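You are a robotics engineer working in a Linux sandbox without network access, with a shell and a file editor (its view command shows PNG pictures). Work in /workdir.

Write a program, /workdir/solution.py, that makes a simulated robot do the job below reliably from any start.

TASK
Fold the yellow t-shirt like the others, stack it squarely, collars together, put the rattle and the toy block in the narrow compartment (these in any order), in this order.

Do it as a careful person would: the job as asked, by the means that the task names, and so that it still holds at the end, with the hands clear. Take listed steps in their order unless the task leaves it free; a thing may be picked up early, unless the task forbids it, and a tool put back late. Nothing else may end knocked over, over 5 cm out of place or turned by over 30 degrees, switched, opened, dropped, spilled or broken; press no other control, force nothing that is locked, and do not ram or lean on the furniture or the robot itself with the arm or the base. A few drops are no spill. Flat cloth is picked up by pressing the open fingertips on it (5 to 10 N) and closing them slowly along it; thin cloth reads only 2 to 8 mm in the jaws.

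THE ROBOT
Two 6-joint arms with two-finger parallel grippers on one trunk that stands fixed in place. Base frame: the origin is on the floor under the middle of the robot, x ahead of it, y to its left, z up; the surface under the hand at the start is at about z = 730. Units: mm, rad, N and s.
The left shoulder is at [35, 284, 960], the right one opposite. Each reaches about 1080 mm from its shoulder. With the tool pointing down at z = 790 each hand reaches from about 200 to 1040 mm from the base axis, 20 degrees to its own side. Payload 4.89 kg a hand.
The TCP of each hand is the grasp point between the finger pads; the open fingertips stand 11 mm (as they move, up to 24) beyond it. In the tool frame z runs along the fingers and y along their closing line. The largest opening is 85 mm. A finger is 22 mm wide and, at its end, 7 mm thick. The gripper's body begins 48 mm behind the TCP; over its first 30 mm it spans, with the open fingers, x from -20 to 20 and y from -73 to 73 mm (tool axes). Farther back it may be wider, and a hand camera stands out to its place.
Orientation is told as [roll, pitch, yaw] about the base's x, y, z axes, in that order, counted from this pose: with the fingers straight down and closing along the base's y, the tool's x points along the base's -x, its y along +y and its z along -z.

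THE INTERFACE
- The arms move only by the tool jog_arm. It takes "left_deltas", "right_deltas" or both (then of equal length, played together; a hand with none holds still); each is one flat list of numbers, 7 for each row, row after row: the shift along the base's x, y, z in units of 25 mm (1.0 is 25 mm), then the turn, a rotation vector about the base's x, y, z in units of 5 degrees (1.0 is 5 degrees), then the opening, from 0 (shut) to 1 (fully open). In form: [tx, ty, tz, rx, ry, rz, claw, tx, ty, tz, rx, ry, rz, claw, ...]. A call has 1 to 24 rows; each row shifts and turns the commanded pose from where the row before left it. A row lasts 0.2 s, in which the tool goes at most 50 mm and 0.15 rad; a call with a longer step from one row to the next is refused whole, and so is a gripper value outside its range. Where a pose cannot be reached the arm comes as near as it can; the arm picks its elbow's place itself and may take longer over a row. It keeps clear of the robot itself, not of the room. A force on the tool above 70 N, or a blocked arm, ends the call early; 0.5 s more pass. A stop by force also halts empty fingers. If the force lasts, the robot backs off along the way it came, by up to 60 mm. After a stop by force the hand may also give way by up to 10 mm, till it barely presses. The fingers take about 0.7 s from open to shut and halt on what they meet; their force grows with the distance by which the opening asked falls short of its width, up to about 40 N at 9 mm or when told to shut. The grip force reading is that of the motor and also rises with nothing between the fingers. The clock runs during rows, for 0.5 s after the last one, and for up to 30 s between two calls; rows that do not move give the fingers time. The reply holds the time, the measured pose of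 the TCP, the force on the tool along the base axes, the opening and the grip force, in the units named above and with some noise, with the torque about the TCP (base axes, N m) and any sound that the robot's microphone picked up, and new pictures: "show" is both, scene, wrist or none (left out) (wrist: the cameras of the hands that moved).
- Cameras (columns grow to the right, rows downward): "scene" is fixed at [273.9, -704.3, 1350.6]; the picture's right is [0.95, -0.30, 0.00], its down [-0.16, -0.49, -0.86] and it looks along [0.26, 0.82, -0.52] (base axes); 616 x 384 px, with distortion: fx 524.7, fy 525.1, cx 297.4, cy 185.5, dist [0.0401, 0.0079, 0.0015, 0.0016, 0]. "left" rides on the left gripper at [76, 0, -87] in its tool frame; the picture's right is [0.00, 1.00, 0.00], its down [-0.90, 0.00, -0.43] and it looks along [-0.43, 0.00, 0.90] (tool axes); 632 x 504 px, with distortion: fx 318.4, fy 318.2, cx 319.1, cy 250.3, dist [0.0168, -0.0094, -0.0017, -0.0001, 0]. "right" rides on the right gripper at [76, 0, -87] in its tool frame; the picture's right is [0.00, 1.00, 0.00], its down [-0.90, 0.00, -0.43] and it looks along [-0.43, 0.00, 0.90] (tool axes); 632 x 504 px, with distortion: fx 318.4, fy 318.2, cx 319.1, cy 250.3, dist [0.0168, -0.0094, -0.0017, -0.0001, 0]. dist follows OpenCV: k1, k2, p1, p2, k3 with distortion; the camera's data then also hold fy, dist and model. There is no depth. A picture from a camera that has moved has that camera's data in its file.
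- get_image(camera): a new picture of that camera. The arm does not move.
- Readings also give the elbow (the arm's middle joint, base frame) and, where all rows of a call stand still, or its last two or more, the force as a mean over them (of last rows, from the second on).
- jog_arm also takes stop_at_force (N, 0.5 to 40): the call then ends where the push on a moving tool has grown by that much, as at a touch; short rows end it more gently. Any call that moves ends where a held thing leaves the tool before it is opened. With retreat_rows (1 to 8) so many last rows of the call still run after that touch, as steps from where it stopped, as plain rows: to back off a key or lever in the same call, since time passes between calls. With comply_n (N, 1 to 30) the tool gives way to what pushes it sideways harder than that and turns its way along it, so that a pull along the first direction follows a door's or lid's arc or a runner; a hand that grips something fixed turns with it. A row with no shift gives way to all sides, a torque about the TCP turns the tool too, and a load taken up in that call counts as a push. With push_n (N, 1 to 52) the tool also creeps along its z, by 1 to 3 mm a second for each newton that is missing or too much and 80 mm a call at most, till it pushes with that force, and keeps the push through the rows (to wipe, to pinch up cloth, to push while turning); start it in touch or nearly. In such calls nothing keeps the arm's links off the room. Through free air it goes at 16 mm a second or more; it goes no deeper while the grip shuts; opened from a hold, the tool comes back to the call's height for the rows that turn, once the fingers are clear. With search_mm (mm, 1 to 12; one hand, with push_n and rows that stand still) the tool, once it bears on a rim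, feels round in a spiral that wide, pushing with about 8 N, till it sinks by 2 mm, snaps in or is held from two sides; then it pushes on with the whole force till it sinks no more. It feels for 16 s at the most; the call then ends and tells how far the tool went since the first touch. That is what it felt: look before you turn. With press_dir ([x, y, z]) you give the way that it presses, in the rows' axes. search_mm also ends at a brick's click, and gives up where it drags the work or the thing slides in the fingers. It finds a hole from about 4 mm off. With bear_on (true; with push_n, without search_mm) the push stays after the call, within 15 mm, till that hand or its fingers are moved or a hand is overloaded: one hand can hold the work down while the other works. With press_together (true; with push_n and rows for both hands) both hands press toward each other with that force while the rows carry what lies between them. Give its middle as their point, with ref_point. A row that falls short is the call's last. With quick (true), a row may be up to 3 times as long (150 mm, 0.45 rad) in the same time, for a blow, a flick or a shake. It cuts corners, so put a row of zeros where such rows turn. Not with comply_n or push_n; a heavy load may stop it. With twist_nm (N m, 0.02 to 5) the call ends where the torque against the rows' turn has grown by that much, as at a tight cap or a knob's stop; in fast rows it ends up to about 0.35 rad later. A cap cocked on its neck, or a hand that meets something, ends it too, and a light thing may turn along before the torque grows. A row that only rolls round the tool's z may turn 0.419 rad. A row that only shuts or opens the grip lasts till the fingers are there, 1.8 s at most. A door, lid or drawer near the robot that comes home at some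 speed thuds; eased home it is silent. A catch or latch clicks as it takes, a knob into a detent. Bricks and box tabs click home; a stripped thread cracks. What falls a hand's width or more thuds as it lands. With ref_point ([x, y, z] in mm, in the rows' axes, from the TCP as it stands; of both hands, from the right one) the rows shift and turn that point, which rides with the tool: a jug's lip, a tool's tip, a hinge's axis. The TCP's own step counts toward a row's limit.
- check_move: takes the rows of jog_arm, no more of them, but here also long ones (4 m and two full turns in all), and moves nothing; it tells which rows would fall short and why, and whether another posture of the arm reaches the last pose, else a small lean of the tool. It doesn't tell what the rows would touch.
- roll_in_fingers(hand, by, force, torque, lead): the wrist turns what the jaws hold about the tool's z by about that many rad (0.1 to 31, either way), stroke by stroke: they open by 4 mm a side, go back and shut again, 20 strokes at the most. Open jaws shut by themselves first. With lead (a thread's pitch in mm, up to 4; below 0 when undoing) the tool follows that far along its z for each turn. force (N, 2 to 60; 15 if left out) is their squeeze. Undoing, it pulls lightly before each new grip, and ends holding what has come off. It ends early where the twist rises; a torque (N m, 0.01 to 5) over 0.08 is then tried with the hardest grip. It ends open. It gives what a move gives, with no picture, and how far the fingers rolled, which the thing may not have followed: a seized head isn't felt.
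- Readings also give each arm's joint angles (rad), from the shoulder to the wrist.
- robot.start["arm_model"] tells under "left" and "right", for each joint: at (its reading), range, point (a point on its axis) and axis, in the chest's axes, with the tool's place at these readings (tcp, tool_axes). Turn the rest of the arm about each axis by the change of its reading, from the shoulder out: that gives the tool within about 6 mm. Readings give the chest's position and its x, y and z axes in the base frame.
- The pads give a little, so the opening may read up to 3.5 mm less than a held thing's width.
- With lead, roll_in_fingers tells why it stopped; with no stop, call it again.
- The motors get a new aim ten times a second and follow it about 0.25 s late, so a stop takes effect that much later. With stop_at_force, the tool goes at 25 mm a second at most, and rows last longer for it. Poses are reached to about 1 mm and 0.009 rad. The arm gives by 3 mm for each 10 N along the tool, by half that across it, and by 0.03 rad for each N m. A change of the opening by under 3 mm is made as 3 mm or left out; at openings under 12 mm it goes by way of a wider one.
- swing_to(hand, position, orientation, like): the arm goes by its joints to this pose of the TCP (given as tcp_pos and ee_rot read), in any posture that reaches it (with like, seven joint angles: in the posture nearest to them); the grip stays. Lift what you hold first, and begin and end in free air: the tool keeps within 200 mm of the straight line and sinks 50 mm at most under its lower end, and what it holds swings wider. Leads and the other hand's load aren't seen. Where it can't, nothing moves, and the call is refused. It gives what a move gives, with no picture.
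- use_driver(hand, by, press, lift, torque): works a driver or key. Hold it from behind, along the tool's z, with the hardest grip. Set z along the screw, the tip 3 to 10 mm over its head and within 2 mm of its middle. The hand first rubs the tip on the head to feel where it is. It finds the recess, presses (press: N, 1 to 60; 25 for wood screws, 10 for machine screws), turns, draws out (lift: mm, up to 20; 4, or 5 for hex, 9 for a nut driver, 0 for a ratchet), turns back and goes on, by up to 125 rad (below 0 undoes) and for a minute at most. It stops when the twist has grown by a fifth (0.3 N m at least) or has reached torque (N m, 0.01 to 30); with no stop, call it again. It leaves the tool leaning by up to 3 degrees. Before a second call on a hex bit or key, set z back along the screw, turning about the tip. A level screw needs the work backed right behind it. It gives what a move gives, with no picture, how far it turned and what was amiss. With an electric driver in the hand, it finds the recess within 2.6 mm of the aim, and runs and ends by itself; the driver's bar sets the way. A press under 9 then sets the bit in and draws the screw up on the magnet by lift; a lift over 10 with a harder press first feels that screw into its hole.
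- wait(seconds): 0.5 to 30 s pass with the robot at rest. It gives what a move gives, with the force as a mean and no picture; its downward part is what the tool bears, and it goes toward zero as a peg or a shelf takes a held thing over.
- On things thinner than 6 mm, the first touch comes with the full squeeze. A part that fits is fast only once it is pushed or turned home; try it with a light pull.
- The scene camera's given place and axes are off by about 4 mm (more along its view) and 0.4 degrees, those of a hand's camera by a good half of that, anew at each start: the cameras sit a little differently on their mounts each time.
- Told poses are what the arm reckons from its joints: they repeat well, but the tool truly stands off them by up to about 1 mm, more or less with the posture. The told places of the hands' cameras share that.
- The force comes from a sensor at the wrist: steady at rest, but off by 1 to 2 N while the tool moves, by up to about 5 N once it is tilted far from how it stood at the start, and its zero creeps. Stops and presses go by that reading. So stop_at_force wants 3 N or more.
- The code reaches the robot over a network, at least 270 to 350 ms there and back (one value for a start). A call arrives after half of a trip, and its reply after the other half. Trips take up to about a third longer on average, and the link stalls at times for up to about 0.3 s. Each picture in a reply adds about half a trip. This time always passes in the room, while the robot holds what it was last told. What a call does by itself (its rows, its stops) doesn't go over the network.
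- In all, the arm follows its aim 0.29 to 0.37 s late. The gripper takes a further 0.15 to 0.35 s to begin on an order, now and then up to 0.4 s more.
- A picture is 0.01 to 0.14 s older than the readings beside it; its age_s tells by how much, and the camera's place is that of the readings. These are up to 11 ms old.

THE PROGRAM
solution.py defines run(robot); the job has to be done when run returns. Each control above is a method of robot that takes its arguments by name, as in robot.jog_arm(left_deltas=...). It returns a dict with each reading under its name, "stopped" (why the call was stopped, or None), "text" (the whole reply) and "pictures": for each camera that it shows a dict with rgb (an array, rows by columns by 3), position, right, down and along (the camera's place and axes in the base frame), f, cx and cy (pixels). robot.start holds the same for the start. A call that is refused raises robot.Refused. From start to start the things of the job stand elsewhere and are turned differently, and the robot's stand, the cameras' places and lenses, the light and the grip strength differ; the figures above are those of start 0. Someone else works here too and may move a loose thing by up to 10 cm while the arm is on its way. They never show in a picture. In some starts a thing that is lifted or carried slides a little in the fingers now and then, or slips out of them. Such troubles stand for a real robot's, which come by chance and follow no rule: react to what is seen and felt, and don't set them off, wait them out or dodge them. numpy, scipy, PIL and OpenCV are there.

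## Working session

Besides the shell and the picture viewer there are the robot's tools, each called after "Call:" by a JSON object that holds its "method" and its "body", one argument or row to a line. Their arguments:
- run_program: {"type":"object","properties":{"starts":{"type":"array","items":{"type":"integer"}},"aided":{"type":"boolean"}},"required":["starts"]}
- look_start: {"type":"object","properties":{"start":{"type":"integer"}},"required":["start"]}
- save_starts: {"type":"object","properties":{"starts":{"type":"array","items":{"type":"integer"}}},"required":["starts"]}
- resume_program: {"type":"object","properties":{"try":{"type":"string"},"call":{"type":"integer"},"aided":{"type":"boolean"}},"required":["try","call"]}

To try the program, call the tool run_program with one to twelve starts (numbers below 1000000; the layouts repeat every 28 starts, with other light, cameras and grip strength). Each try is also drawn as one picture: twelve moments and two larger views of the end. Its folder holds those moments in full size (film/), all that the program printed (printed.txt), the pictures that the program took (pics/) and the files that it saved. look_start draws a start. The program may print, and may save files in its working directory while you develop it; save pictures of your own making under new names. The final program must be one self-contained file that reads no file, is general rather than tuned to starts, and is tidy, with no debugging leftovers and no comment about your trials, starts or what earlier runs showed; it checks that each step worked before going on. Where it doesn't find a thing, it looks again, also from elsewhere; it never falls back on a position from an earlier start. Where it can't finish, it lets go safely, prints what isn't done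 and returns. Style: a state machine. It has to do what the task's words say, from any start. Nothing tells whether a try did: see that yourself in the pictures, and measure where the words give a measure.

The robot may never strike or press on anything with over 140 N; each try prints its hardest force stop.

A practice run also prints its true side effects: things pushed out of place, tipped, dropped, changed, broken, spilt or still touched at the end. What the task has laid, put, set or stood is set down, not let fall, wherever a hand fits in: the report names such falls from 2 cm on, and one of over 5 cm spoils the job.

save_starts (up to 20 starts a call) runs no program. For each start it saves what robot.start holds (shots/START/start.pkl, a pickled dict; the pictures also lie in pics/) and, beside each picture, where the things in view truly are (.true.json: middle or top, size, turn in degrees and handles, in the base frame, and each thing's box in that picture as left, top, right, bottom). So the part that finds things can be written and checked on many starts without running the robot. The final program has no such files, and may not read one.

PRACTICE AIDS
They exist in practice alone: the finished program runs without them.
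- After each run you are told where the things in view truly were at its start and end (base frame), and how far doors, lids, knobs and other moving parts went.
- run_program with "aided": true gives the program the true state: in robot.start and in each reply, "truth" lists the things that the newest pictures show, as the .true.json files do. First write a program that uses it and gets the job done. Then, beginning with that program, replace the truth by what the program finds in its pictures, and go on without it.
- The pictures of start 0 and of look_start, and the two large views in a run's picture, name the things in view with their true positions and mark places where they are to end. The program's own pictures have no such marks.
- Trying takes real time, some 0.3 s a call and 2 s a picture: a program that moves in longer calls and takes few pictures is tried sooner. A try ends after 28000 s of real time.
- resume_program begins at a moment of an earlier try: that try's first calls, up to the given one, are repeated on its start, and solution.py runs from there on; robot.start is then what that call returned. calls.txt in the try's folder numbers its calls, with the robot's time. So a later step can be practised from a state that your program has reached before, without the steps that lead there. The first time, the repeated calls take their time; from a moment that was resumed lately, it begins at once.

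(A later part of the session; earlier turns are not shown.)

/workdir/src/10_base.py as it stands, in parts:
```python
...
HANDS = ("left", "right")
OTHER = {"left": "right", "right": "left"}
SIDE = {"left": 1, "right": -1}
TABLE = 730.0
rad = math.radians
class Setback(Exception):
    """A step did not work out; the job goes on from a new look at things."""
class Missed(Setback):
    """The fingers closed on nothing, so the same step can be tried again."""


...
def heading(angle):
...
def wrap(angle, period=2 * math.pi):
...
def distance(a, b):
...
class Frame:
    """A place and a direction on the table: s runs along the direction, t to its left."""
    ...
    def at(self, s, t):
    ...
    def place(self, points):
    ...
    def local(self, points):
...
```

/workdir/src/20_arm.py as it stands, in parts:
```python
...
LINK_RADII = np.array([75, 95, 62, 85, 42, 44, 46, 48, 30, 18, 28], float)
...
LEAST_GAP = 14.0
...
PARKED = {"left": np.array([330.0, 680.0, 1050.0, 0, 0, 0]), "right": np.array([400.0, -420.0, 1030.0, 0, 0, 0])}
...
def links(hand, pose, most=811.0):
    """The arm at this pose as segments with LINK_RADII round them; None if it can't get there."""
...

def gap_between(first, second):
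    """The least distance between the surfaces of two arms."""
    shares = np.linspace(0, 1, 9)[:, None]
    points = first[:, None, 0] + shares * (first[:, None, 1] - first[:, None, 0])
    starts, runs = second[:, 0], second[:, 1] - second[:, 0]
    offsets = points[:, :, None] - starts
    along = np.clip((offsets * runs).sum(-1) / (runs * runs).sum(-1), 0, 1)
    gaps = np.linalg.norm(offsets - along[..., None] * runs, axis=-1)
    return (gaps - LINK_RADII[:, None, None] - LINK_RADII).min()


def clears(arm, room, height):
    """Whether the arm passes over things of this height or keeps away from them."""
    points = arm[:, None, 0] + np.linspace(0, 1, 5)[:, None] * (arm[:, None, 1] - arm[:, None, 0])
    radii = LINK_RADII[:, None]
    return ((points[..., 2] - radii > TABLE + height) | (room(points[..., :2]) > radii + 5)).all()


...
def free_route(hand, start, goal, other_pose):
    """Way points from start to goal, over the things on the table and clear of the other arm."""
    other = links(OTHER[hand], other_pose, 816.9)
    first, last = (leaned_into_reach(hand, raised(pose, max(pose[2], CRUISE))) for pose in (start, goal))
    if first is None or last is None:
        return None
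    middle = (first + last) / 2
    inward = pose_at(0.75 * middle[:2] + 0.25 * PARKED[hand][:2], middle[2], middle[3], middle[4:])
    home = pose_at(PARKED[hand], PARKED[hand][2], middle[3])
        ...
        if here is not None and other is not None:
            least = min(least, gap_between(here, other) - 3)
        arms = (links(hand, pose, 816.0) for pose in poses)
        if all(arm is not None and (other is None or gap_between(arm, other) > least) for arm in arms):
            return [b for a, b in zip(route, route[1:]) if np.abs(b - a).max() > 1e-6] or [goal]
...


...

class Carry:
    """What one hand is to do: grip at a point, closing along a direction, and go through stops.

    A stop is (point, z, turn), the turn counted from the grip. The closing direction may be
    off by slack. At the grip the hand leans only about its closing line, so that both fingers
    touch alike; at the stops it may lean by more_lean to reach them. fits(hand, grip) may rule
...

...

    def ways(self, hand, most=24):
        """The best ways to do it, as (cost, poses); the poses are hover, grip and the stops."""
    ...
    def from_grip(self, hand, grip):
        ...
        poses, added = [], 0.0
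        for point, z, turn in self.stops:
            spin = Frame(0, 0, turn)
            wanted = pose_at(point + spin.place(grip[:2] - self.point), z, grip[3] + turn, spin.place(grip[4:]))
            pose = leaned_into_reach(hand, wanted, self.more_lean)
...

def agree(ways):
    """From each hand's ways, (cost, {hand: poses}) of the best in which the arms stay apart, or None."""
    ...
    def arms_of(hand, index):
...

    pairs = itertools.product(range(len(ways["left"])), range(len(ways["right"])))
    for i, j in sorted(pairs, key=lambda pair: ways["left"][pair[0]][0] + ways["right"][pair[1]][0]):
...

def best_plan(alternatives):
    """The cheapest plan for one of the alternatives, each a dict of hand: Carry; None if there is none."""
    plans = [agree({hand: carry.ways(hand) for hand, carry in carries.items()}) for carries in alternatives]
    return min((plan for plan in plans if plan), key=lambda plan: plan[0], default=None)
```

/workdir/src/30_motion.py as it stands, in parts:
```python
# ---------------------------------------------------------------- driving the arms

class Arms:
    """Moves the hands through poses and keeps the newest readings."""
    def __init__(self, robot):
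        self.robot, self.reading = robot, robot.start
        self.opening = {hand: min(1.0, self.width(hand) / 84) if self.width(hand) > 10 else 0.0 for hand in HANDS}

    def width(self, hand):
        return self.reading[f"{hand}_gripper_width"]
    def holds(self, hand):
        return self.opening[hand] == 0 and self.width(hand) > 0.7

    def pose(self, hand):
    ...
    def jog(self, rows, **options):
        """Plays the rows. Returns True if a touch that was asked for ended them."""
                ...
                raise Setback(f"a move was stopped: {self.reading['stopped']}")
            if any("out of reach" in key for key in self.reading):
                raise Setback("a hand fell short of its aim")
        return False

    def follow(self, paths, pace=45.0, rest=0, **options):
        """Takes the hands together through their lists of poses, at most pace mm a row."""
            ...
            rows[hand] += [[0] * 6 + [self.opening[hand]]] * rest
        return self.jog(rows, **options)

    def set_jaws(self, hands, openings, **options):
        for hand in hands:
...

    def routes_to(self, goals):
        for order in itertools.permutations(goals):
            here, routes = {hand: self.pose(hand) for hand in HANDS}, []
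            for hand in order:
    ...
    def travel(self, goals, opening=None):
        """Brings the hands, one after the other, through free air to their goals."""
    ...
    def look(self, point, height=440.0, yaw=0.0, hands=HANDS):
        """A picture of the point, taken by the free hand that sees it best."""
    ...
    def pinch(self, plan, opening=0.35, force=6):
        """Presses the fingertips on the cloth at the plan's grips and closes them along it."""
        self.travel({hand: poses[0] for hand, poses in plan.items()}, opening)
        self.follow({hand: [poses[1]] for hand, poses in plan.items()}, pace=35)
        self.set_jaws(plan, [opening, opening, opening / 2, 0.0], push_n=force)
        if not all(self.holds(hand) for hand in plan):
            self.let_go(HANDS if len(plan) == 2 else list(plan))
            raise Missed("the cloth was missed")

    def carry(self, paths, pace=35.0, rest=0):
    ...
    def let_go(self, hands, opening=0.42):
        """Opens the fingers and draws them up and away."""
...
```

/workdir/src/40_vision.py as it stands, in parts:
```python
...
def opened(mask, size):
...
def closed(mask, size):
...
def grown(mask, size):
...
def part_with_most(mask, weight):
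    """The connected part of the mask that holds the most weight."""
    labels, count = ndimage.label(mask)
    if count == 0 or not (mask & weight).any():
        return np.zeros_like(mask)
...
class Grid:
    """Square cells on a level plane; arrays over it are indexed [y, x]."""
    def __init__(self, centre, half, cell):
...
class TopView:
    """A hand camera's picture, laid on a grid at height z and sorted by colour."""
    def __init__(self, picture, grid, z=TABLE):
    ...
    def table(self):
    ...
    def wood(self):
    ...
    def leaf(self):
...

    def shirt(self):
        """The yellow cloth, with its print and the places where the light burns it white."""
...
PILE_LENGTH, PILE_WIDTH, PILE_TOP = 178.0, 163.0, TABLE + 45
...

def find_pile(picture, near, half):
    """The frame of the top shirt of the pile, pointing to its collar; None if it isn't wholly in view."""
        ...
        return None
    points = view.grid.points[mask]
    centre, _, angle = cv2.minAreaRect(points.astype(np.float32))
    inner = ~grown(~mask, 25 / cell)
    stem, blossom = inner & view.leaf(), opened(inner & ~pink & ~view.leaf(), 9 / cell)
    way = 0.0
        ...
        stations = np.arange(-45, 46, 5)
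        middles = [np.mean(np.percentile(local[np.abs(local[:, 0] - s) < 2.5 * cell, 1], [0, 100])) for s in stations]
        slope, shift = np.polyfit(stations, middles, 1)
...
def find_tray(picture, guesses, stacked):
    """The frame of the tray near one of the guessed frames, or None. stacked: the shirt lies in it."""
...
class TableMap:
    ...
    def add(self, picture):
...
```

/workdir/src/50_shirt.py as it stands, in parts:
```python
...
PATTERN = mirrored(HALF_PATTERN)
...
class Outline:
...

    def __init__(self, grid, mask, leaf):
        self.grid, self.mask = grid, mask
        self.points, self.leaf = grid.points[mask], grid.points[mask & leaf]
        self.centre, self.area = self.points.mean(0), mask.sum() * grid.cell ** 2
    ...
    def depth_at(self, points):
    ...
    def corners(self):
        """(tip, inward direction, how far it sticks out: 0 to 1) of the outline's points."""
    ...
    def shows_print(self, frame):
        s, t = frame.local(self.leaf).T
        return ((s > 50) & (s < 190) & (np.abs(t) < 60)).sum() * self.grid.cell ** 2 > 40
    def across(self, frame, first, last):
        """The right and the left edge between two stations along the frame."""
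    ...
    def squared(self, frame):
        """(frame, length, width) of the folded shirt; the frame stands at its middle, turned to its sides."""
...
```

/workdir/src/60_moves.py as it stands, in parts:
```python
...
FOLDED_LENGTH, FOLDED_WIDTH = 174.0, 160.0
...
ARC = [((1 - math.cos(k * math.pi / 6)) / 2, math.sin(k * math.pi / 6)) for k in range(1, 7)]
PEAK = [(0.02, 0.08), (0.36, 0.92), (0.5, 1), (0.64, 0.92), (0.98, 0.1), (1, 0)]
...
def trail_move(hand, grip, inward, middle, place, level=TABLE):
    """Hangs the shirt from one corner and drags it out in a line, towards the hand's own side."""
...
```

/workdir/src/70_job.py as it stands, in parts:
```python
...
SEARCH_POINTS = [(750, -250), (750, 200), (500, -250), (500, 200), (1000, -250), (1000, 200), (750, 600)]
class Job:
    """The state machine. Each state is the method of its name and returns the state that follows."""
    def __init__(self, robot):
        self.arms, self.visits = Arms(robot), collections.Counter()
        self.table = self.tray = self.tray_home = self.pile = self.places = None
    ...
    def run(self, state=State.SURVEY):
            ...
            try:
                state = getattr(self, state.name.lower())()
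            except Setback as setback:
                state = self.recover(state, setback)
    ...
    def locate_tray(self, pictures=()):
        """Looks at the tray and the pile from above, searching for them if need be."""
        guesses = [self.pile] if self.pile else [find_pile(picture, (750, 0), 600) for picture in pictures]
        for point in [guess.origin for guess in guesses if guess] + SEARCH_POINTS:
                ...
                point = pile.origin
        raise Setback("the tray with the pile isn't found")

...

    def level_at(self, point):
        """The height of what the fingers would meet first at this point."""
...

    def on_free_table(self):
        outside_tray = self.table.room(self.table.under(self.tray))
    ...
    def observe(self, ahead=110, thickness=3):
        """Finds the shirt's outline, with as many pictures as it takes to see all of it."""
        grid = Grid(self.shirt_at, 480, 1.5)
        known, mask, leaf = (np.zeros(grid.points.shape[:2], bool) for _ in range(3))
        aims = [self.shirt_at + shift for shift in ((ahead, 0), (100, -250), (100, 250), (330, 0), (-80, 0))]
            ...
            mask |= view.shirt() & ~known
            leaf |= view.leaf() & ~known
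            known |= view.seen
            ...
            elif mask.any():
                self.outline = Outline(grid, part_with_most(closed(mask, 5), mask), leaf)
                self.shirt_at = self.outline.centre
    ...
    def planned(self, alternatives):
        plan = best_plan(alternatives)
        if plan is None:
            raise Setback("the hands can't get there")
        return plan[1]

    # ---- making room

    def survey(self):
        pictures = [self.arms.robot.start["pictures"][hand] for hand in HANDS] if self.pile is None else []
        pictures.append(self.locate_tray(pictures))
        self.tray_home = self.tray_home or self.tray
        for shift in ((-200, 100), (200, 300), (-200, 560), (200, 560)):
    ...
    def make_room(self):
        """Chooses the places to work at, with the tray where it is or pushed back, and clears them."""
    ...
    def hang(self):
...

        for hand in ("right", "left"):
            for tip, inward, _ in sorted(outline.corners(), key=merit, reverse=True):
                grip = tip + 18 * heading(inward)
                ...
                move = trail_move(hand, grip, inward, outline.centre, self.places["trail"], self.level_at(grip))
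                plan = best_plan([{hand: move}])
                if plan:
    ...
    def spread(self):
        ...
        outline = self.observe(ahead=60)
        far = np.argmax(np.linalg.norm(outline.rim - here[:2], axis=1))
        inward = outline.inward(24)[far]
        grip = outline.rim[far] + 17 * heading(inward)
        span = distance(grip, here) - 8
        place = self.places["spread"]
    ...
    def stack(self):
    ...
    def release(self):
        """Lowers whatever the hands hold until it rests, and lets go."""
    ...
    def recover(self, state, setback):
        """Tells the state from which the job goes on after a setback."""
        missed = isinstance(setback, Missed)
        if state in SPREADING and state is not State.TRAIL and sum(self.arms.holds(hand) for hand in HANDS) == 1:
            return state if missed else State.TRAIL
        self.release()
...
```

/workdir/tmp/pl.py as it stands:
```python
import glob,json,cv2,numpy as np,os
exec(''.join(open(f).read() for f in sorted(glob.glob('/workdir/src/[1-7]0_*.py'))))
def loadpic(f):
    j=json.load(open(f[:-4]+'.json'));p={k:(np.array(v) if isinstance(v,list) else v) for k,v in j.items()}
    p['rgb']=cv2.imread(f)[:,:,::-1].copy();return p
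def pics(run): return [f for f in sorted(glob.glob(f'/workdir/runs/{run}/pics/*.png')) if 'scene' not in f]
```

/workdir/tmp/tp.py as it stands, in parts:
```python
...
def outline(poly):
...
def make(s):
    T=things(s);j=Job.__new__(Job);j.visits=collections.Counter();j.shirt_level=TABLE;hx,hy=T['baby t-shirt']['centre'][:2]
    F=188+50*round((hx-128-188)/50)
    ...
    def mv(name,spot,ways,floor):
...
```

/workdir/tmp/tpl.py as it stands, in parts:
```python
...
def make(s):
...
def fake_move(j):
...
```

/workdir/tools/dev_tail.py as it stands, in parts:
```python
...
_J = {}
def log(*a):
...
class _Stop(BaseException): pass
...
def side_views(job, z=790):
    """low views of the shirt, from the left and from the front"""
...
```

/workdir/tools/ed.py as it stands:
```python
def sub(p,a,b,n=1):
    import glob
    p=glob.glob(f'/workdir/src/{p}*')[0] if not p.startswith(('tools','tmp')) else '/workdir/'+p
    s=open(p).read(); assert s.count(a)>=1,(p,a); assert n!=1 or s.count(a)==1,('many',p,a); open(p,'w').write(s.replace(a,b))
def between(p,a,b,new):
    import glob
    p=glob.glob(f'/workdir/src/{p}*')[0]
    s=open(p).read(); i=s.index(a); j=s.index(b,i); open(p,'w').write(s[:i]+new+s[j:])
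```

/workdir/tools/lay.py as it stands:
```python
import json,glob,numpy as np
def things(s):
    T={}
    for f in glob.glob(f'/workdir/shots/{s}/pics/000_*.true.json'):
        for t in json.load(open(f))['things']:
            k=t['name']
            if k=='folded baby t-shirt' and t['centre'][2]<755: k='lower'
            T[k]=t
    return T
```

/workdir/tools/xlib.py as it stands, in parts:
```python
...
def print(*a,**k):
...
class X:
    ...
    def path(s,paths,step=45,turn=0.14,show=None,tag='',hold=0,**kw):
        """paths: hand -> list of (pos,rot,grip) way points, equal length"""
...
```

```bash
cd /workdir && python3 - <<'E'
import sys;sys.path.insert(0,'tools')
from ed import *
# --- gaps
between('20','def gap_between(','def clears(','''def gaps_between(first, second):
    """For each pair of links of two arms, the least distance between their surfaces."""
    shares = np.linspace(0, 1, 9)[:, None]
    points = first[:, None, 0] + shares * (first[:, None, 1] - first[:, None, 0])
    starts, runs = second[:, 0], second[:, 1] - second[:, 0]
    offsets = points[:, :, None] - starts
    along = np.clip((offsets * runs).sum(-1) / (runs * runs).sum(-1), 0, 1)
    return np.linalg.norm(offsets - along[..., None] * runs, axis=-1).min(1) - LINK_RADII[:, None] - LINK_RADII


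def crowding(first, second):
    """What it costs to have two arms so close; the hands may come closer than the long links."""
    if first is None or second is None:
        return 0.0
    gaps = gaps_between(first, second)
    return math.inf if gaps.min() < LEAST_GAP else (max(0, 50 - min(gaps[:5].min(), gaps[:, :5].min())) / 12) ** 2


''')
sub('20','gap_between(here, other) - 3','gaps_between(here, other).min() - 3')
sub('20','gap_between(arm, other) > least','gaps_between(arm, other).min() > least')
between('20','''    pairs = itertools.product(''','''def best_plan''','''    best = math.inf, None
    pairs = itertools.product(enumerate(ways["left"]), enumerate(ways["right"]))
    for (i, left), (j, right) in sorted(pairs, key=lambda pair: pair[0][1][0] + pair[1][1][0]):
        if left[0] + right[0] >= best[0]:
            break
        cost = left[0] + right[0] + max(map(crowding, arms_of("left", i), arms_of("right", j)))
        if cost < best[0]:
            best = cost, {"left": left[1], "right": right[1]}
    return best if best[1] else None


''')
between('20','def best_plan','''# ---------------------------------------------------------------- driving''' if False else 'default=None)','''def ranked_plans(alternatives):
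    """The plans for those alternatives that have one, cheapest first. An alternative is a dict of hand: Carry."""
    plans = [agree({hand: carry.ways(hand) for hand, carry in carries.items()}) for carries in alternatives]
    return sorted((plan for plan in plans if plan), key=lambda plan: plan[0])


def best_plan(alternatives):
    return next(iter(ranked_plans(alternatives)), None)XX''')
sub('20','XXdefault=None)','')
# --- stops with tilt
sub('20','''class Carry:''','''Stop = collections.namedtuple("Stop", "point z turn tilt", defaults=(0.0, (0.0, 0.0)))


class Carry:''')
sub('20','''    A stop is (point, z, turn), the turn counted from the grip. The closing direction may be
    off by slack.''','''    A stop's turn and tilt are counted from the grip. The closing direction may be
    off by slack.''')
sub('20','for point, z, turn in self.stops:','for point, z, turn, tilt in (Stop(*stop) for stop in self.stops):')
sub('20','spin.place(grip[4:]))','spin.place(grip[4:]) + tilt)')
# --- arms
sub('30','''        self.opening = {hand: min(1.0, self.width(hand) / 84) if self.width(hand) > 10 else 0.0 for hand in HANDS}
''','''        self.opening = {hand: min(1.0, self.width(hand) / 84) if self.width(hand) > 10 else 0.0 for hand in HANDS}
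        self.empty_width = dict.fromkeys(HANDS, 0.4)
''')
sub('30','''self.width(hand) > 0.7
''','''self.width(hand) > self.empty_width[hand] + 0.55

    def measure_empty_width(self):
        self.set_jaws(HANDS, [0.0] * 3)
        self.empty_width = {hand: self.width(hand) for hand in HANDS}
        self.set_jaws(HANDS, [1.0])
''')
sub('30','''            if any("out of reach" in key for key in self.reading):
                raise Setback("a hand fell short of its aim")
''','')
sub('30','''        return self.jog(rows, **options)

''','''        touched = self.jog(rows, **options)
        if not touched and any(np.linalg.norm(self.pose(hand)[:3] - here[hand][:3]) > 15 for hand in paths):
            raise Setback("a hand fell short of its aim")
        return touched

''')
sub('30','''    def routes_to(self, goals):
        for order in itertools.permutations(goals):
            here, routes = {hand: self.pose(hand) for hand in HANDS}, []''','''    def routes_to(self, goals, parked=False):
        """[(hand, way points)] in an order that works, from where the hands are or with the free ones parked."""
        for order in itertools.permutations(goals):
            here = {hand: PARKED[hand] if parked and not self.holds(hand) else self.pose(hand) for hand in HANDS}
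            routes = []''')
sub('30','''        self.travel({hand: poses[0] for hand, poses in plan.items()}, opening)
        self.follow({hand: [poses[1]] for hand, poses in plan.items()}, pace=35)
''','''        try:
            self.travel({hand: poses[0] for hand, poses in plan.items()}, opening)
            self.follow({hand: [poses[1]] for hand, poses in plan.items()}, pace=35)
        except Setback as setback:
            raise Missed(str(setback)) from setback
''')
sub('10','"""The fingers closed on nothing, so the same step can be tried again."""','"""Nothing was taken hold of, so the same step can be tried again."""')
between('70','''        plan = best_plan(alternatives)
        if plan is None:
            raise Setback("the hands can't get there")''','''    # ---- making room''','''        """The best plan that the hands can get to; after misses, the next best."""
        plans = [plan for _, plan in ranked_plans(alternatives)
                 if self.arms.routes_to({hand: poses[0] for hand, poses in plan.items()}, parked=True)]
        if not plans:
            raise Setback("the hands can't get there")
        return plans[self.misses // 2 % len(plans)]

''')
sub('70','''                state = getattr(self, state.name.lower())()
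''','''                state, self.misses = getattr(self, state.name.lower())(), 0
''')
sub('70','''        missed = isinstance(setback, Missed)
''','''        missed = isinstance(setback, Missed)
        self.misses += missed
''')
sub('70','self.arms, self.visits = Arms(robot), collections.Counter()','self.arms, self.visits, self.misses = Arms(robot), collections.Counter(), 0')
sub('70','''        pictures.append(self.locate_tray(pictures))
''','''        self.arms.measure_empty_width()
        pictures.append(self.locate_tray(pictures))
''')
# --- pile search
sub('40','''    if count == 0 or not (mask & weight).any():''','''    if count == 0 or not (mask * weight).any():''')
between('40','def find_pile(','''    points = view.grid.points[mask]''','''def pink_shirt(view):
    """The pink parts of the view, and the whole of the pink shirt among them."""
    pink = opened(view.pink(), 7 / view.grid.cell)
    shirt = part_with_most(pink, np.maximum(view.red - 0.09, 0) * view.bright * (view.bright > 50))
    return pink, ndimage.binary_fill_holes(closed(shirt, 15 / view.grid.cell))


def glimpse_pile(picture):
    """The middle of what the picture shows of the pile, or None."""
    view = TopView(picture, Grid((750, 50), (450, 600), 3.0), PILE_TOP - 6)
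    mask = pink_shirt(view)[1]
    beside_wood = (grown(mask, 21) & opened(view.wood(), 3)).sum() > 60
    return view.grid.points[mask].mean(0) if mask.sum() > 300 and beside_wood else None


def find_pile(picture, near):
    """The frame of the top shirt of the pile, pointing to its collar; None if it isn't wholly in view."""
    view, cell = TopView(picture, Grid(near, 170, 1.0), PILE_TOP - 6), 1.0
    pink, mask = pink_shirt(view)
    if not 17000 < mask.sum() < 34000 or (grown(mask, 7) & ~view.seen).any():
        return None
''')
sub('40','view, cell = TopView(picture, Grid(near, 170, 1.0), PILE_TOP - 6), 1.0','view = TopView(picture, Grid(near, 170, 1.0), PILE_TOP - 6)')
sub('40','grown(~mask, 25 / cell)','grown(~mask, 25)');sub('40','~view.leaf(), 9 / cell)','~view.leaf(), 9)');sub('40','< 2.5 * cell, 1]','< 2.5, 1]')
between('70','''        guesses = [self.pile] if self.pile''','''        raise Setback("the tray with the pile''','''        guesses = [self.pile.origin] if self.pile else [glimpse_pile(picture) for picture in pictures]
        for point in [guess for guess in guesses if guess is not None] + SEARCH_POINTS:
            for aim in ((70, 40), (70, 40), (110, 0)):
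                picture = self.arms.look(np.add(point, aim), 440)
                glimpsed = glimpse_pile(picture)
                if glimpsed is None:
                    break
                pile = find_pile(picture, glimpsed) if distance(glimpsed, point) < 70 else None
                tray = pile and find_tray(picture, [Frame(*pile.at(0, t), pile.angle) for t in (52, -52)], False)
                if tray:
                    self.pile, self.tray = pile, tray
                    return picture
                point = glimpsed
''')
# --- print
sub('40','''    def shirt(self):''','''    def flower(self):
        """The green leaf and the orange heart of the print."""
        heart = self.seen & (self.red > 0.26) & (self.green > 0.2) & (self.bright > 70)
        return self.leaf() | opened(heart, 9 / self.grid.cell)

    def shirt(self):''')
sub('50','def __init__(self, grid, mask, leaf):','def __init__(self, grid, mask, flower):')
sub('50','self.points, self.leaf = grid.points[mask], grid.points[mask & leaf]','self.points, self.flower = grid.points[mask], grid.points[mask & flower]')
sub('50','frame.local(self.leaf)','frame.local(self.flower)')
sub('70','known, mask, leaf =','known, mask, flower =');sub('70','leaf |= view.leaf() & ~known','flower |= view.flower() & ~known');sub('70','mask), leaf)','mask), flower)')
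sub('tmp/tp.py',"j.visits=collections.Counter();","j.visits=collections.Counter();j.misses=0;")
E
cat > tmp/t3.py <<'E'
import sys;sys.path.insert(0,'/workdir/tools')
from lay import *
exec(open('/workdir/tmp/pl.py').read())
for d in sorted(glob.glob('/workdir/shots/*'),key=lambda d:int(d.split('/')[-1])):
    s=int(d.split('/')[-1]);c=things(s)['folded baby t-shirt']['centre'][:2];o=[]
    for h in HANDS:
        g=glimpse_pile(loadpic(f'{d}/pics/000_{h}.png'));o.append('-' if g is None else '%.0f'%distance(g,c))
    print(s,*o,end=' | ')
print()
for r in ('028_start1','028_start3','028_start6','028_start27'):
    c=things(int(r.split('start')[1]))['folded baby t-shirt']['centre'][:2]
    print(r,*['-' if g is None else '%.0f'%distance(g,c) for g in (glimpse_pile(loadpic(f)) for f in pics(r)[:10])])
for r in sorted(os.listdir('/workdir/runs')):
    if r<'025' or r[:3] in('026','027'): continue
    o=[]
    for f in pics(r)[2:]:
        p=loadpic(f);ray=p['along'];c=p['position'][:2]+ray[:2]*(735-p['position'][2])/ray[2]
        v=TopView(p,Grid(c,400,1.5),735);m=v.shirt()
        if m.sum()*2.25>20000: o.append('%d/%d'%((m&v.leaf()).sum()*2.25,(m&v.flower()&~v.leaf()).sum()*2.25))
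    print(r,*[x for x in o if x!='0/0'],len(o))
E
python3 tmp/t3.py
```

```text
0 57 2 | 1 - 9 | 2 - 8 | 3 - 25 | 4 - 5 | 5 - 5 | 6 - 13 | 7 27 2 | 8 - 3 | 9 - 13 | 10 - 8 | 11 - 5 | 12 746 1 | 13 17 5 | 14 - 8 | 15 55 7 | 16 - 23 | 17 - 4 | 18 - 1 | 19 - 7 | 20 - 11 | 21 65 4 | 22 37 17 | 23 71 4 | 24 45 4 | 25 - 5 | 26 - 5 | 27 39 24 | 28 - 6 | 29 35 7 | 30 966 12 | 31 - 10 | 56 39 2 | 57 - 17 | 
028_start1 - 9 4 36 73 - 6 - - 4
028_start3 - 25 8 - 67 - 12 - - 8
028_start6 - 13 7 - 35 - 41 - - 6
028_start27 39 24 48 3 12 34 41 - - 69
025_start11 137/211 9
025_start2 6/0 9
025_start4 191/213 11
025_start9 78/247 9
028_start1 4
028_start10 0/60 2/0 11/182 78/200 24/303 2/0 24
028_start13 117/189 157/229 146/256 180/238 177/240 159/231 15
028_start19 274/189 173/211 153/204 164/211 177/216 157/216 29
028_start21 281/144 245/155 216/157 204/148 12
028_start22 14
028_start24 33/220 69/229 42/222 166/198 198/267 175/290 171/195 139/216 16
028_start27 85/132 99/0 141/274 22/0 18
028_start3 2/0 2
028_start5 6/0 173/292 191/348 216/335 209/344 222/328 200/348 16
028_start6 2
028_start7 81/231 132/265 132/256 175/299 56/0 121/0 16
```

```bash
cd /workdir && python3 - <<'E'
import sys;sys.path.insert(0,'tools')
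from ed import *
sub('70','[self.arms.robot.start["pictures"][hand] for hand in HANDS]','[self.arms.robot.start["pictures"][hand] for hand in ("right", "left")]')
between('70','    def level_at(self, point):','    def on_free_table','''    def can_pinch_at(self, point):
        """Whether the fingers meet nothing there but cloth and the table."""
        return point[0] > self.table.front + 16 and (np.abs(self.tray.local(point)) > (145, 185)).any()

''')
between('70','''        for hand in ("right", "left"):
            for tip, inward, _''','''                plan = best_plan([{hand: move}])''','''        grips = [(tip + 18 * heading(inward), inward, TABLE) for tip, inward, _ in sorted(outline.corners(), key=merit, reverse=True)]
        grips = [grip for grip in grips if self.can_pinch_at(grip[0])]
        on_pile = outline.points[(np.abs(self.pile.local(outline.points)) < 55).all(1)]
        if len(on_pile):
            grips.append((on_pile[np.argmax(outline.depth_at(on_pile))], self.pile.angle, PILE_TOP + 15))
        for hand in ("right", "left"):
            for grip, inward, level in grips:
                move = trail_move(hand, grip, inward, outline.centre, self.places["trail"], level)
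''')
sub('70','''        far = np.argmax(np.linalg.norm(outline.rim - here[:2], axis=1))
        inward = outline.inward(24)[far]
        grip = outline.rim[far] + 17 * heading(inward)
''','''        reaches = np.linalg.norm(outline.rim - here[:2], axis=1)
        far = np.argmax(reaches)
        inward = outline.inward(24)[far]
        grip = outline.rim[far] + 17 * heading(inward)
        if reaches.min() > 130 or not self.can_pinch_at(grip):
            self.release()
            raise Setback("the shirt doesn't trail from the hand")
''')
E
python3 - <<'E' > tmp/lid.txt
import sys;sys.path.insert(0,'/workdir/tools')
from lay import *
print('_PILES=',[things(s)['folded baby t-shirt']['centre'][:2] for s in range(28)])
print('''def _lid(job):
    p=job.tray_home.place(job.tray.local(job.pile.origin));return int(np.argmin(np.linalg.norm(np.array(_PILES)-p,axis=1)))
def closeup(job,pt,tag,h=235):
    pic=job.arms.look(np.add(pt,(25,0)),h);v=TopView(pic,Grid(pt,110,0.7),TABLE+8);_J['cu']=_J.get('cu',0)+1
    cv2.imwrite('c%d_%s.png'%(_J['cu'],tag),v.rgb.astype(np.uint8)[:,:,::-1].transpose(1,0,2)[::-1,::-1])
''')
E
cat tmp/lid.txt > tmp/e3.py; cat >> tmp/e3.py <<'E'
VAR={0:(0,1,67),2:(0,2,67),8:(0,3,67),9:(0,4,78),11:(1,0,78),12:(1,4,67),14:(2,0,78),15:(2,4,67),24:(2,2,78),1:(1,2,78),3:(0,2,78),6:(2,3,67)}
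V={}
def fstops(start,end,way,height,last_z,turn=0.0,out=None):
    out=(end-start)/distance(start,end) if out is None else out
    lean=rad(38) if V['R'] in (1,4) else 0
    st=[Stop(start+share*(end-start)+24*math.sin(lean*share)*out,TABLE+27+share*(last_z-TABLE-27)+rise*height-24*(1-math.cos(lean*share)),turn*share,-lean*share*out) for share,rise in way]
    V.setdefault('out',[]).append((start,out));return st
def side_fold_move(outline, shirt, side):
    hem = outline.along(shirt, *sorted((side * 85, side * 110)))[1] - 15
    edge = abs(outline.across(shirt, hem - 10, hem + 5)[side > 0]) - 14
    start, end = shirt.at(hem, side * edge), shirt.at(hem, side * (edge-V['H']))
    corner = Carry(start, shirt.angle + math.pi / 2, fstops(start, end, ARC, 44, TABLE + 36), slack=rad(15), z=TABLE + 30)
    s, t = (shirt.local(outline.rim) * [1, side]).T
    tip = np.argmax(t - 0.45 * s);closing,turn,out=shirt.angle+math.pi/2,0.0,None
    if V['G']==2 and t[tip]>180:
        s,t=s[tip]+34-0.52*13,t[tip]-20-0.86*13
        closing=shirt.angle+side*rad(59);turn=side*rad(62);out=heading(shirt.angle-side*rad(59))
    else: s, t = (s[tip] + 3, t[tip] - 8) if V['G']==1 else (s[tip] + 4, t[tip] - 15)
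    start, end = shirt.at(s, side * t), shirt.at(s, side * (FOLDED_WIDTH - t))
    sleeve = Carry(start, closing, fstops(start, end, PEAK, 0.78 * (t - FOLDED_WIDTH / 2), TABLE + 38,turn,out), slack=rad(30), z=TABLE + 30)
    return [{hand: corner, OTHER[hand]: sleeve} for hand in HANDS]
def half_fold_move(outline, strip):
    collar, hem = outline.along(strip, -55, 55)
    a,b=outline.across(strip, hem - 25, hem - 8);middle=(a+b)/2;w=max(54,(b-a)/2-20);log('    hem width %.0f middle %.0f'%(b-a,middle))
    carries = {}
    for hand, side in SIDE.items():
        t = middle + side * w
        s = outline.along(strip, t - 8, t + 8)[1] - 9
        start, end = strip.at(s, t), strip.at(2 * (collar + FOLDED_LENGTH) + 25 - s, side * w)
        carries[hand] = Carry(start, strip.angle, fstops(start, end, PEAK, 115, TABLE + 45), z=TABLE + 31)
    return [carries]
def _work(self, alternatives, opening=0.35, force=6, pace=35.0):
    plan, self.outline = self.planned(alternatives), None
    self.arms.pinch(plan, 0.3 if V['G']==1 else opening, force)
    self.arms.carry({hand: poses[2:] for hand, poses in plan.items()}, pace)
    if V['R']==3: self.arms.set_jaws(plan,[0,0,0,0.15,0.3,0.45,0.55],push_n=3)
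    if V['R'] in (2,4):
        self.arms.set_jaws(plan,[0.45]*3);mv={}
        for h,ps in plan.items():
            out=min(V['out'],key=lambda o:distance(o[0],ps[1]))[1];q=self.arms.pose(h);q[:2]+=40*out;q[2]+=2;mv[h]=[q]
        try: self.arms.follow(mv,pace=20)
        except Setback: pass
    V['out']=[]
    self.arms.let_go(list(plan),0.55 if V['R']==3 else 0.45)
Job.work=_work
_fs=Job.fold_sides
def _fs2(self):
    V['G'],V['R'],V['H']=VAR[_lid(self)];log('VAR',V['G'],V['R'],V['H'])
    r=_fs(self);closeup(self,self.shirt.at(110,0),'G%dR%d'%(V['G'],V['R']));return r
Job.fold_sides=_fs2
_sm=stack_move
def stack_move(outline, packet, length, pile, level=TABLE):
    (c,)=_sm(outline, packet, length, pile, level)
    if V['R'] in (1,4):
        for carry in c.values():
            for k,a in ((-3,15),(-2,28),(-1,38)):
                p,z,turn=carry.stops[k];a=rad(a);carry.stops[k]=Stop(p-24*math.sin(a)*heading(pile.angle),z-10*(1-math.cos(a)),turn,a*heading(pile.angle))
    return [c]
def _cs(self):
    log('== CHECK');self.shirt,l,w=self.observe(ahead=50, thickness=12).squared(self.shirt)
    local = self.pile.local(self.outline.rim)
    log('RESULT',V['G'],V['R'],V['H'],'edges',(np.array([local.min(0), local.max(0)]) - np.outer([-0.5, 0.5], [PILE_LENGTH, PILE_WIDTH])).ravel().round(),'turn %.1f'%math.degrees(wrap(self.shirt.angle+math.pi-self.pile.angle)))
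    side_views(self);raise _Stop()
Job.check_stack=_cs
E
tools/build.py max=HANG:1,LAY_FLAT:2,SURVEY:2,TRAIL:1,STACK:2,FOLD_SIDES:4,INSPECT:4,MAKE_ROOM:2 extra=tmp/e3.py && (python3 tmp/tp.py $(seq 0 2 27) > tmp/p0.txt &  python3 tmp/tp.py $(seq 1 2 27) > tmp/p1.txt; wait); sort -n tmp/p0.txt tmp/p1.txt | sed 's/.*| W/W/; s/SLIDE\[[^]]*\]/S/g; s/>\[[^]]*\]//g' | cut -c1-150
```

```text
W(28 -11 0) hang 0.1 spr 0.0 lay 0.1 sides 0.1 0.1 half 0.6 S stack 1.0 bl:l0.0 at:r0.0 3s
W(28 4 0) hang 0.7 spr 0.0 lay 0.9 sides 1.0 1.0 half 0.1 S stack 2.7 bl:l0.0 at:l0.2 4s
W(40 44 0) hang 0.1 spr 0.0 lay 0.1 sides 0.1 0.1 half 0.6 stack 1.8 bl:l4.5 at:l0.0 4s
W(26 -86 0) hang 0.1 spr 0.0 lay 0.4 sides 2.1 0.1 half 0.1 S stack 2.2 S bl:l0.0 at:l0.6 4s
W(28 -87 0) hang 0.2 spr 0.0 lay 0.1 sides 1.0 0.1 half 0.1 S stack 1.5 bl:l0.0 at:l0.1 6s
W(26 57 0) hang 0.5 spr 0.0 lay 0.4 sides 0.1 1.0 half 0.1 S stack 1.1 S bl:l0.0 at:l5.8 at:r0.0 4s
W(28 45 0) hang 0.2 spr 0.0 lay 0.1 sides 0.1 0.1 half 0.1 S stack 1.0 S bl:l0.0 at:r4.4 at:r0.1 4s
W(40 183 -10) hang 1.4 spr 0.0 lay 0.1 sides 0.1 0.0 half 0.6 S stack 0.1 bl:l0.0 at:l0.1 9s
W(26 -117 0) hang 0.1 spr 0.0 lay 0.1 sides 0.1 0.1 half 0.1 S stack 1.7 bl:l0.0 at:r0.0 5s
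W(38 -153 0) hang 0.1 spr 0.0 lay 0.1 sides 0.1 0.1 half 0.6 S stack 1.7 bl:r0.0 at:r0.0 5s
W(28 40 0) hang 0.7 spr 0.0 lay 0.9 sides 1.0 1.9 half 0.1 S stack 1.9 S bl:l0.8 at:r14.7 at:r0.1 5s
W(38 135 0) hang 0.1 spr 0.1 lay 0.1 sides 0.1 0.1 half 0.6 stack 0.6 bl:l0.0 at:l0.0 4s
W(26 -56 0) hang 0.1 spr 0.0 lay 0.1 sides 0.1 0.1 half 0.6 S stack 0.7 bl:l0.0 at:l0.1 6s
W(26 63 0) hang 0.5 spr 0.0 lay 0.4 sides 0.1 1.0 half 0.1 S stack 1.3 S bl:l0.1 at:r6.9 at:r0.1 5s
W(38 4 0) hang 0.1 spr 0.0 lay 0.1 sides 0.1 0.1 half 0.6 S stack 0.1 bl:r0.0 at:l0.0 4s
W(28 -114 0) hang 0.1 spr 0.0 lay 0.1 sides 0.1 0.1 half 0.6 S stack 0.6 bl:r0.0 at:r0.0 6s
W(28 -27 0) hang 0.1 spr 0.0 lay 0.1 sides 0.1 0.1 half 0.6 S stack 0.6 bl:r0.0 at:r0.0 5s
W(28 -3 0) hang 0.1 spr 0.0 lay 0.1 sides 0.1 0.1 half 0.6 S stack 0.6 bl:l0.0 at:r0.0 3s
W(28 36 0) hang 0.2 spr 0.0 lay 0.1 sides 0.1 0.1 half 0.1 stack 2.3 bl:l0.0 at:l0.3 4s
W(28 19 0) hang 0.7 spr 0.0 lay 1.0 sides 1.0 1.8 half 0.1 S stack 2.1 S bl:l8.0 at:l8.7 4s
W(40 108 0) hang 0.1 spr 0.0 lay 0.1 sides 0.1 0.6 half 0.6 S stack 0.1 bl:l0.0 at:r0.0 9s
W(28 -1 0) hang 0.2 spr 0.0 lay 0.1 sides 0.1 0.1 half 0.1 S stack 1.1 S bl:l2.0 at:r0.0 4s
W(40 150 0) hang 0.1 spr 0.0 lay 0.3 sides 0.1 0.8 half 0.6 S stack 0.1 bl:l0.0 at:r0.0 5s
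W(28 3 0) hang 0.2 spr 0.0 lay 0.1 sides 0.1 0.1 half 0.1 S stack 0.5 S bl:l0.0 at:l0.0 3s
W(40 141 0) hang 0.2 spr 0.1 lay 0.1 sides 0.1 0.1 half 0.1 stack 0.6 bl:l0.5 at:r0.0 4s
W(28 -12 0) hang 0.3 spr 0.0 lay 0.1 sides 0.1 0.1 half 0.1 S stack 1.0 bl:l0.0 at:l0.1 5s
W(40 93 10) hang 0.2 spr 0.0 lay 0.5 sides 0.1 0.6 half 0.1 stack 2.1 bl:l0.5 at:l0.1 3s
W(28 257 0) hang 2.1 spr 0.3 lay 0.2 sides 0.1 3.4 half 0.1 S stack 0.1 bl:l0.0 at:l0.0 3s
```

```bash
cd /workdir && sed -n '1,/^for s in/p' tmp/tp.py | head -n -1 > tmp/tpl.py && cat > tmp/t4.py <<'E'
exec(open('tmp/tpl.py').read())
log=lambda *a:None;_J={};side_views=None
exec(open('tmp/e3.py').read())
def pp(p): return '--' if not p else '%.1f(%s)'%(p[0],','.join('%s%.0f'%(h[0],math.degrees(math.hypot(*q[-1][4:]))) for h,q in p[1].items()))
for s,v in VAR.items():
    V['G'],V['R'],V['H']=v
    j=make(s);j.o='';fake_move(j);j.make_room();W=j.places['flat']
    o=outline(W.place(PATTERN));a=[pp(best_plan(side_fold_move(o,W,k))) for k in (-1,1)]
    o=outline(W.place([(0,-80),(346,-72),(346,72),(0,80)]));a.append(pp(best_plan(half_fold_move(o,o.squared(W)[0]))))
    j.outline=o=outline(W.place([(0,-80),(178,-80),(178,80),(0,80)]));pk,L,_=o.squared(W);j.packet=lambda:(pk,L)
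    j.lay_on_pile=lambda x,b,p:a.append(pp(best_plan(stack_move(o,x,b,p))))
    try:j.stack()
    except Setback as e:a.append(str(e))
    print(s,_lid(j),v,*a)
E
python3 tmp/t4.py
```

```text
0 0 (0, 1, 67) 0.1(l38,r38) 0.1(l38,r38) 0.7(l37,r38) 1.0(l38,r38)
2 2 (0, 2, 67) 0.1(l0,r0) 0.1(l0,r0) 0.6(l10,r0) 1.8(l0,r0)
8 8 (0, 3, 67) 0.1(l0,r0) 0.1(l0,r0) 0.6(l10,r0) 1.7(l0,r0)
9 9 (0, 4, 78) 0.1(l38,r38) 0.1(l38,r38) -- 1.7(l38,r38)
11 11 (1, 0, 78) 0.1(l0,r0) 0.1(l0,r0) 0.6(l10,r0) 0.6(l0,r0)
12 12 (1, 4, 67) 0.1(l38,r38) 0.1(l38,r38) 0.7(l38,r37) 0.7(l38,r38)
14 14 (2, 0, 78) 0.0(l0,r0) 0.0(l0,r0) 0.6(l0,r10) 0.1(l0,r0)
15 15 (2, 4, 67) 1.1(l39,r39) 0.6(l38,r39) 0.6(l39,r38) 0.6(l38,r38)
24 24 (2, 2, 78) 0.1(l0,r0) 0.1(l0,r0) 0.6(l10,r0) 0.6(l0,r0)
1 1 (1, 2, 78) 1.0(l10,r10) 1.0(l10,r10) 0.6(l0,r10) 2.7(l0,r0)
3 3 (0, 2, 78) 2.1(l10,r0) 0.1(l0,r0) 0.6(l0,r10) 2.2(l0,r0)
6 6 (2, 3, 67) 0.5(l0,r10) 0.0(l0,r0) 0.6(l0,r10) 1.0(l0,r0)
```

```bash
cd /workdir && sed -i 's/9:(0,4,78)/9:(0,2,78)/; s/3:(0,2,78)/3:(0,4,78)/' tmp/e3.py && python3 tmp/t4.py | grep -E "^(3|9) " && tools/build.py max=HANG:1,LAY_FLAT:2,SURVEY:2,TRAIL:1,STACK:2,FOLD_SIDES:4,INSPECT:4,MAKE_ROOM:2 extra=tmp/e3.py
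```

```text
9 9 (0, 2, 78) 0.1(l0,r0) 0.1(l0,r0) 0.6(l0,r10) 1.7(l0,r0)
3 3 (0, 4, 78) 3.1(l42,r38) 1.1(l39,r39) 0.6(l38,r39) 2.2(l38,r38)
```

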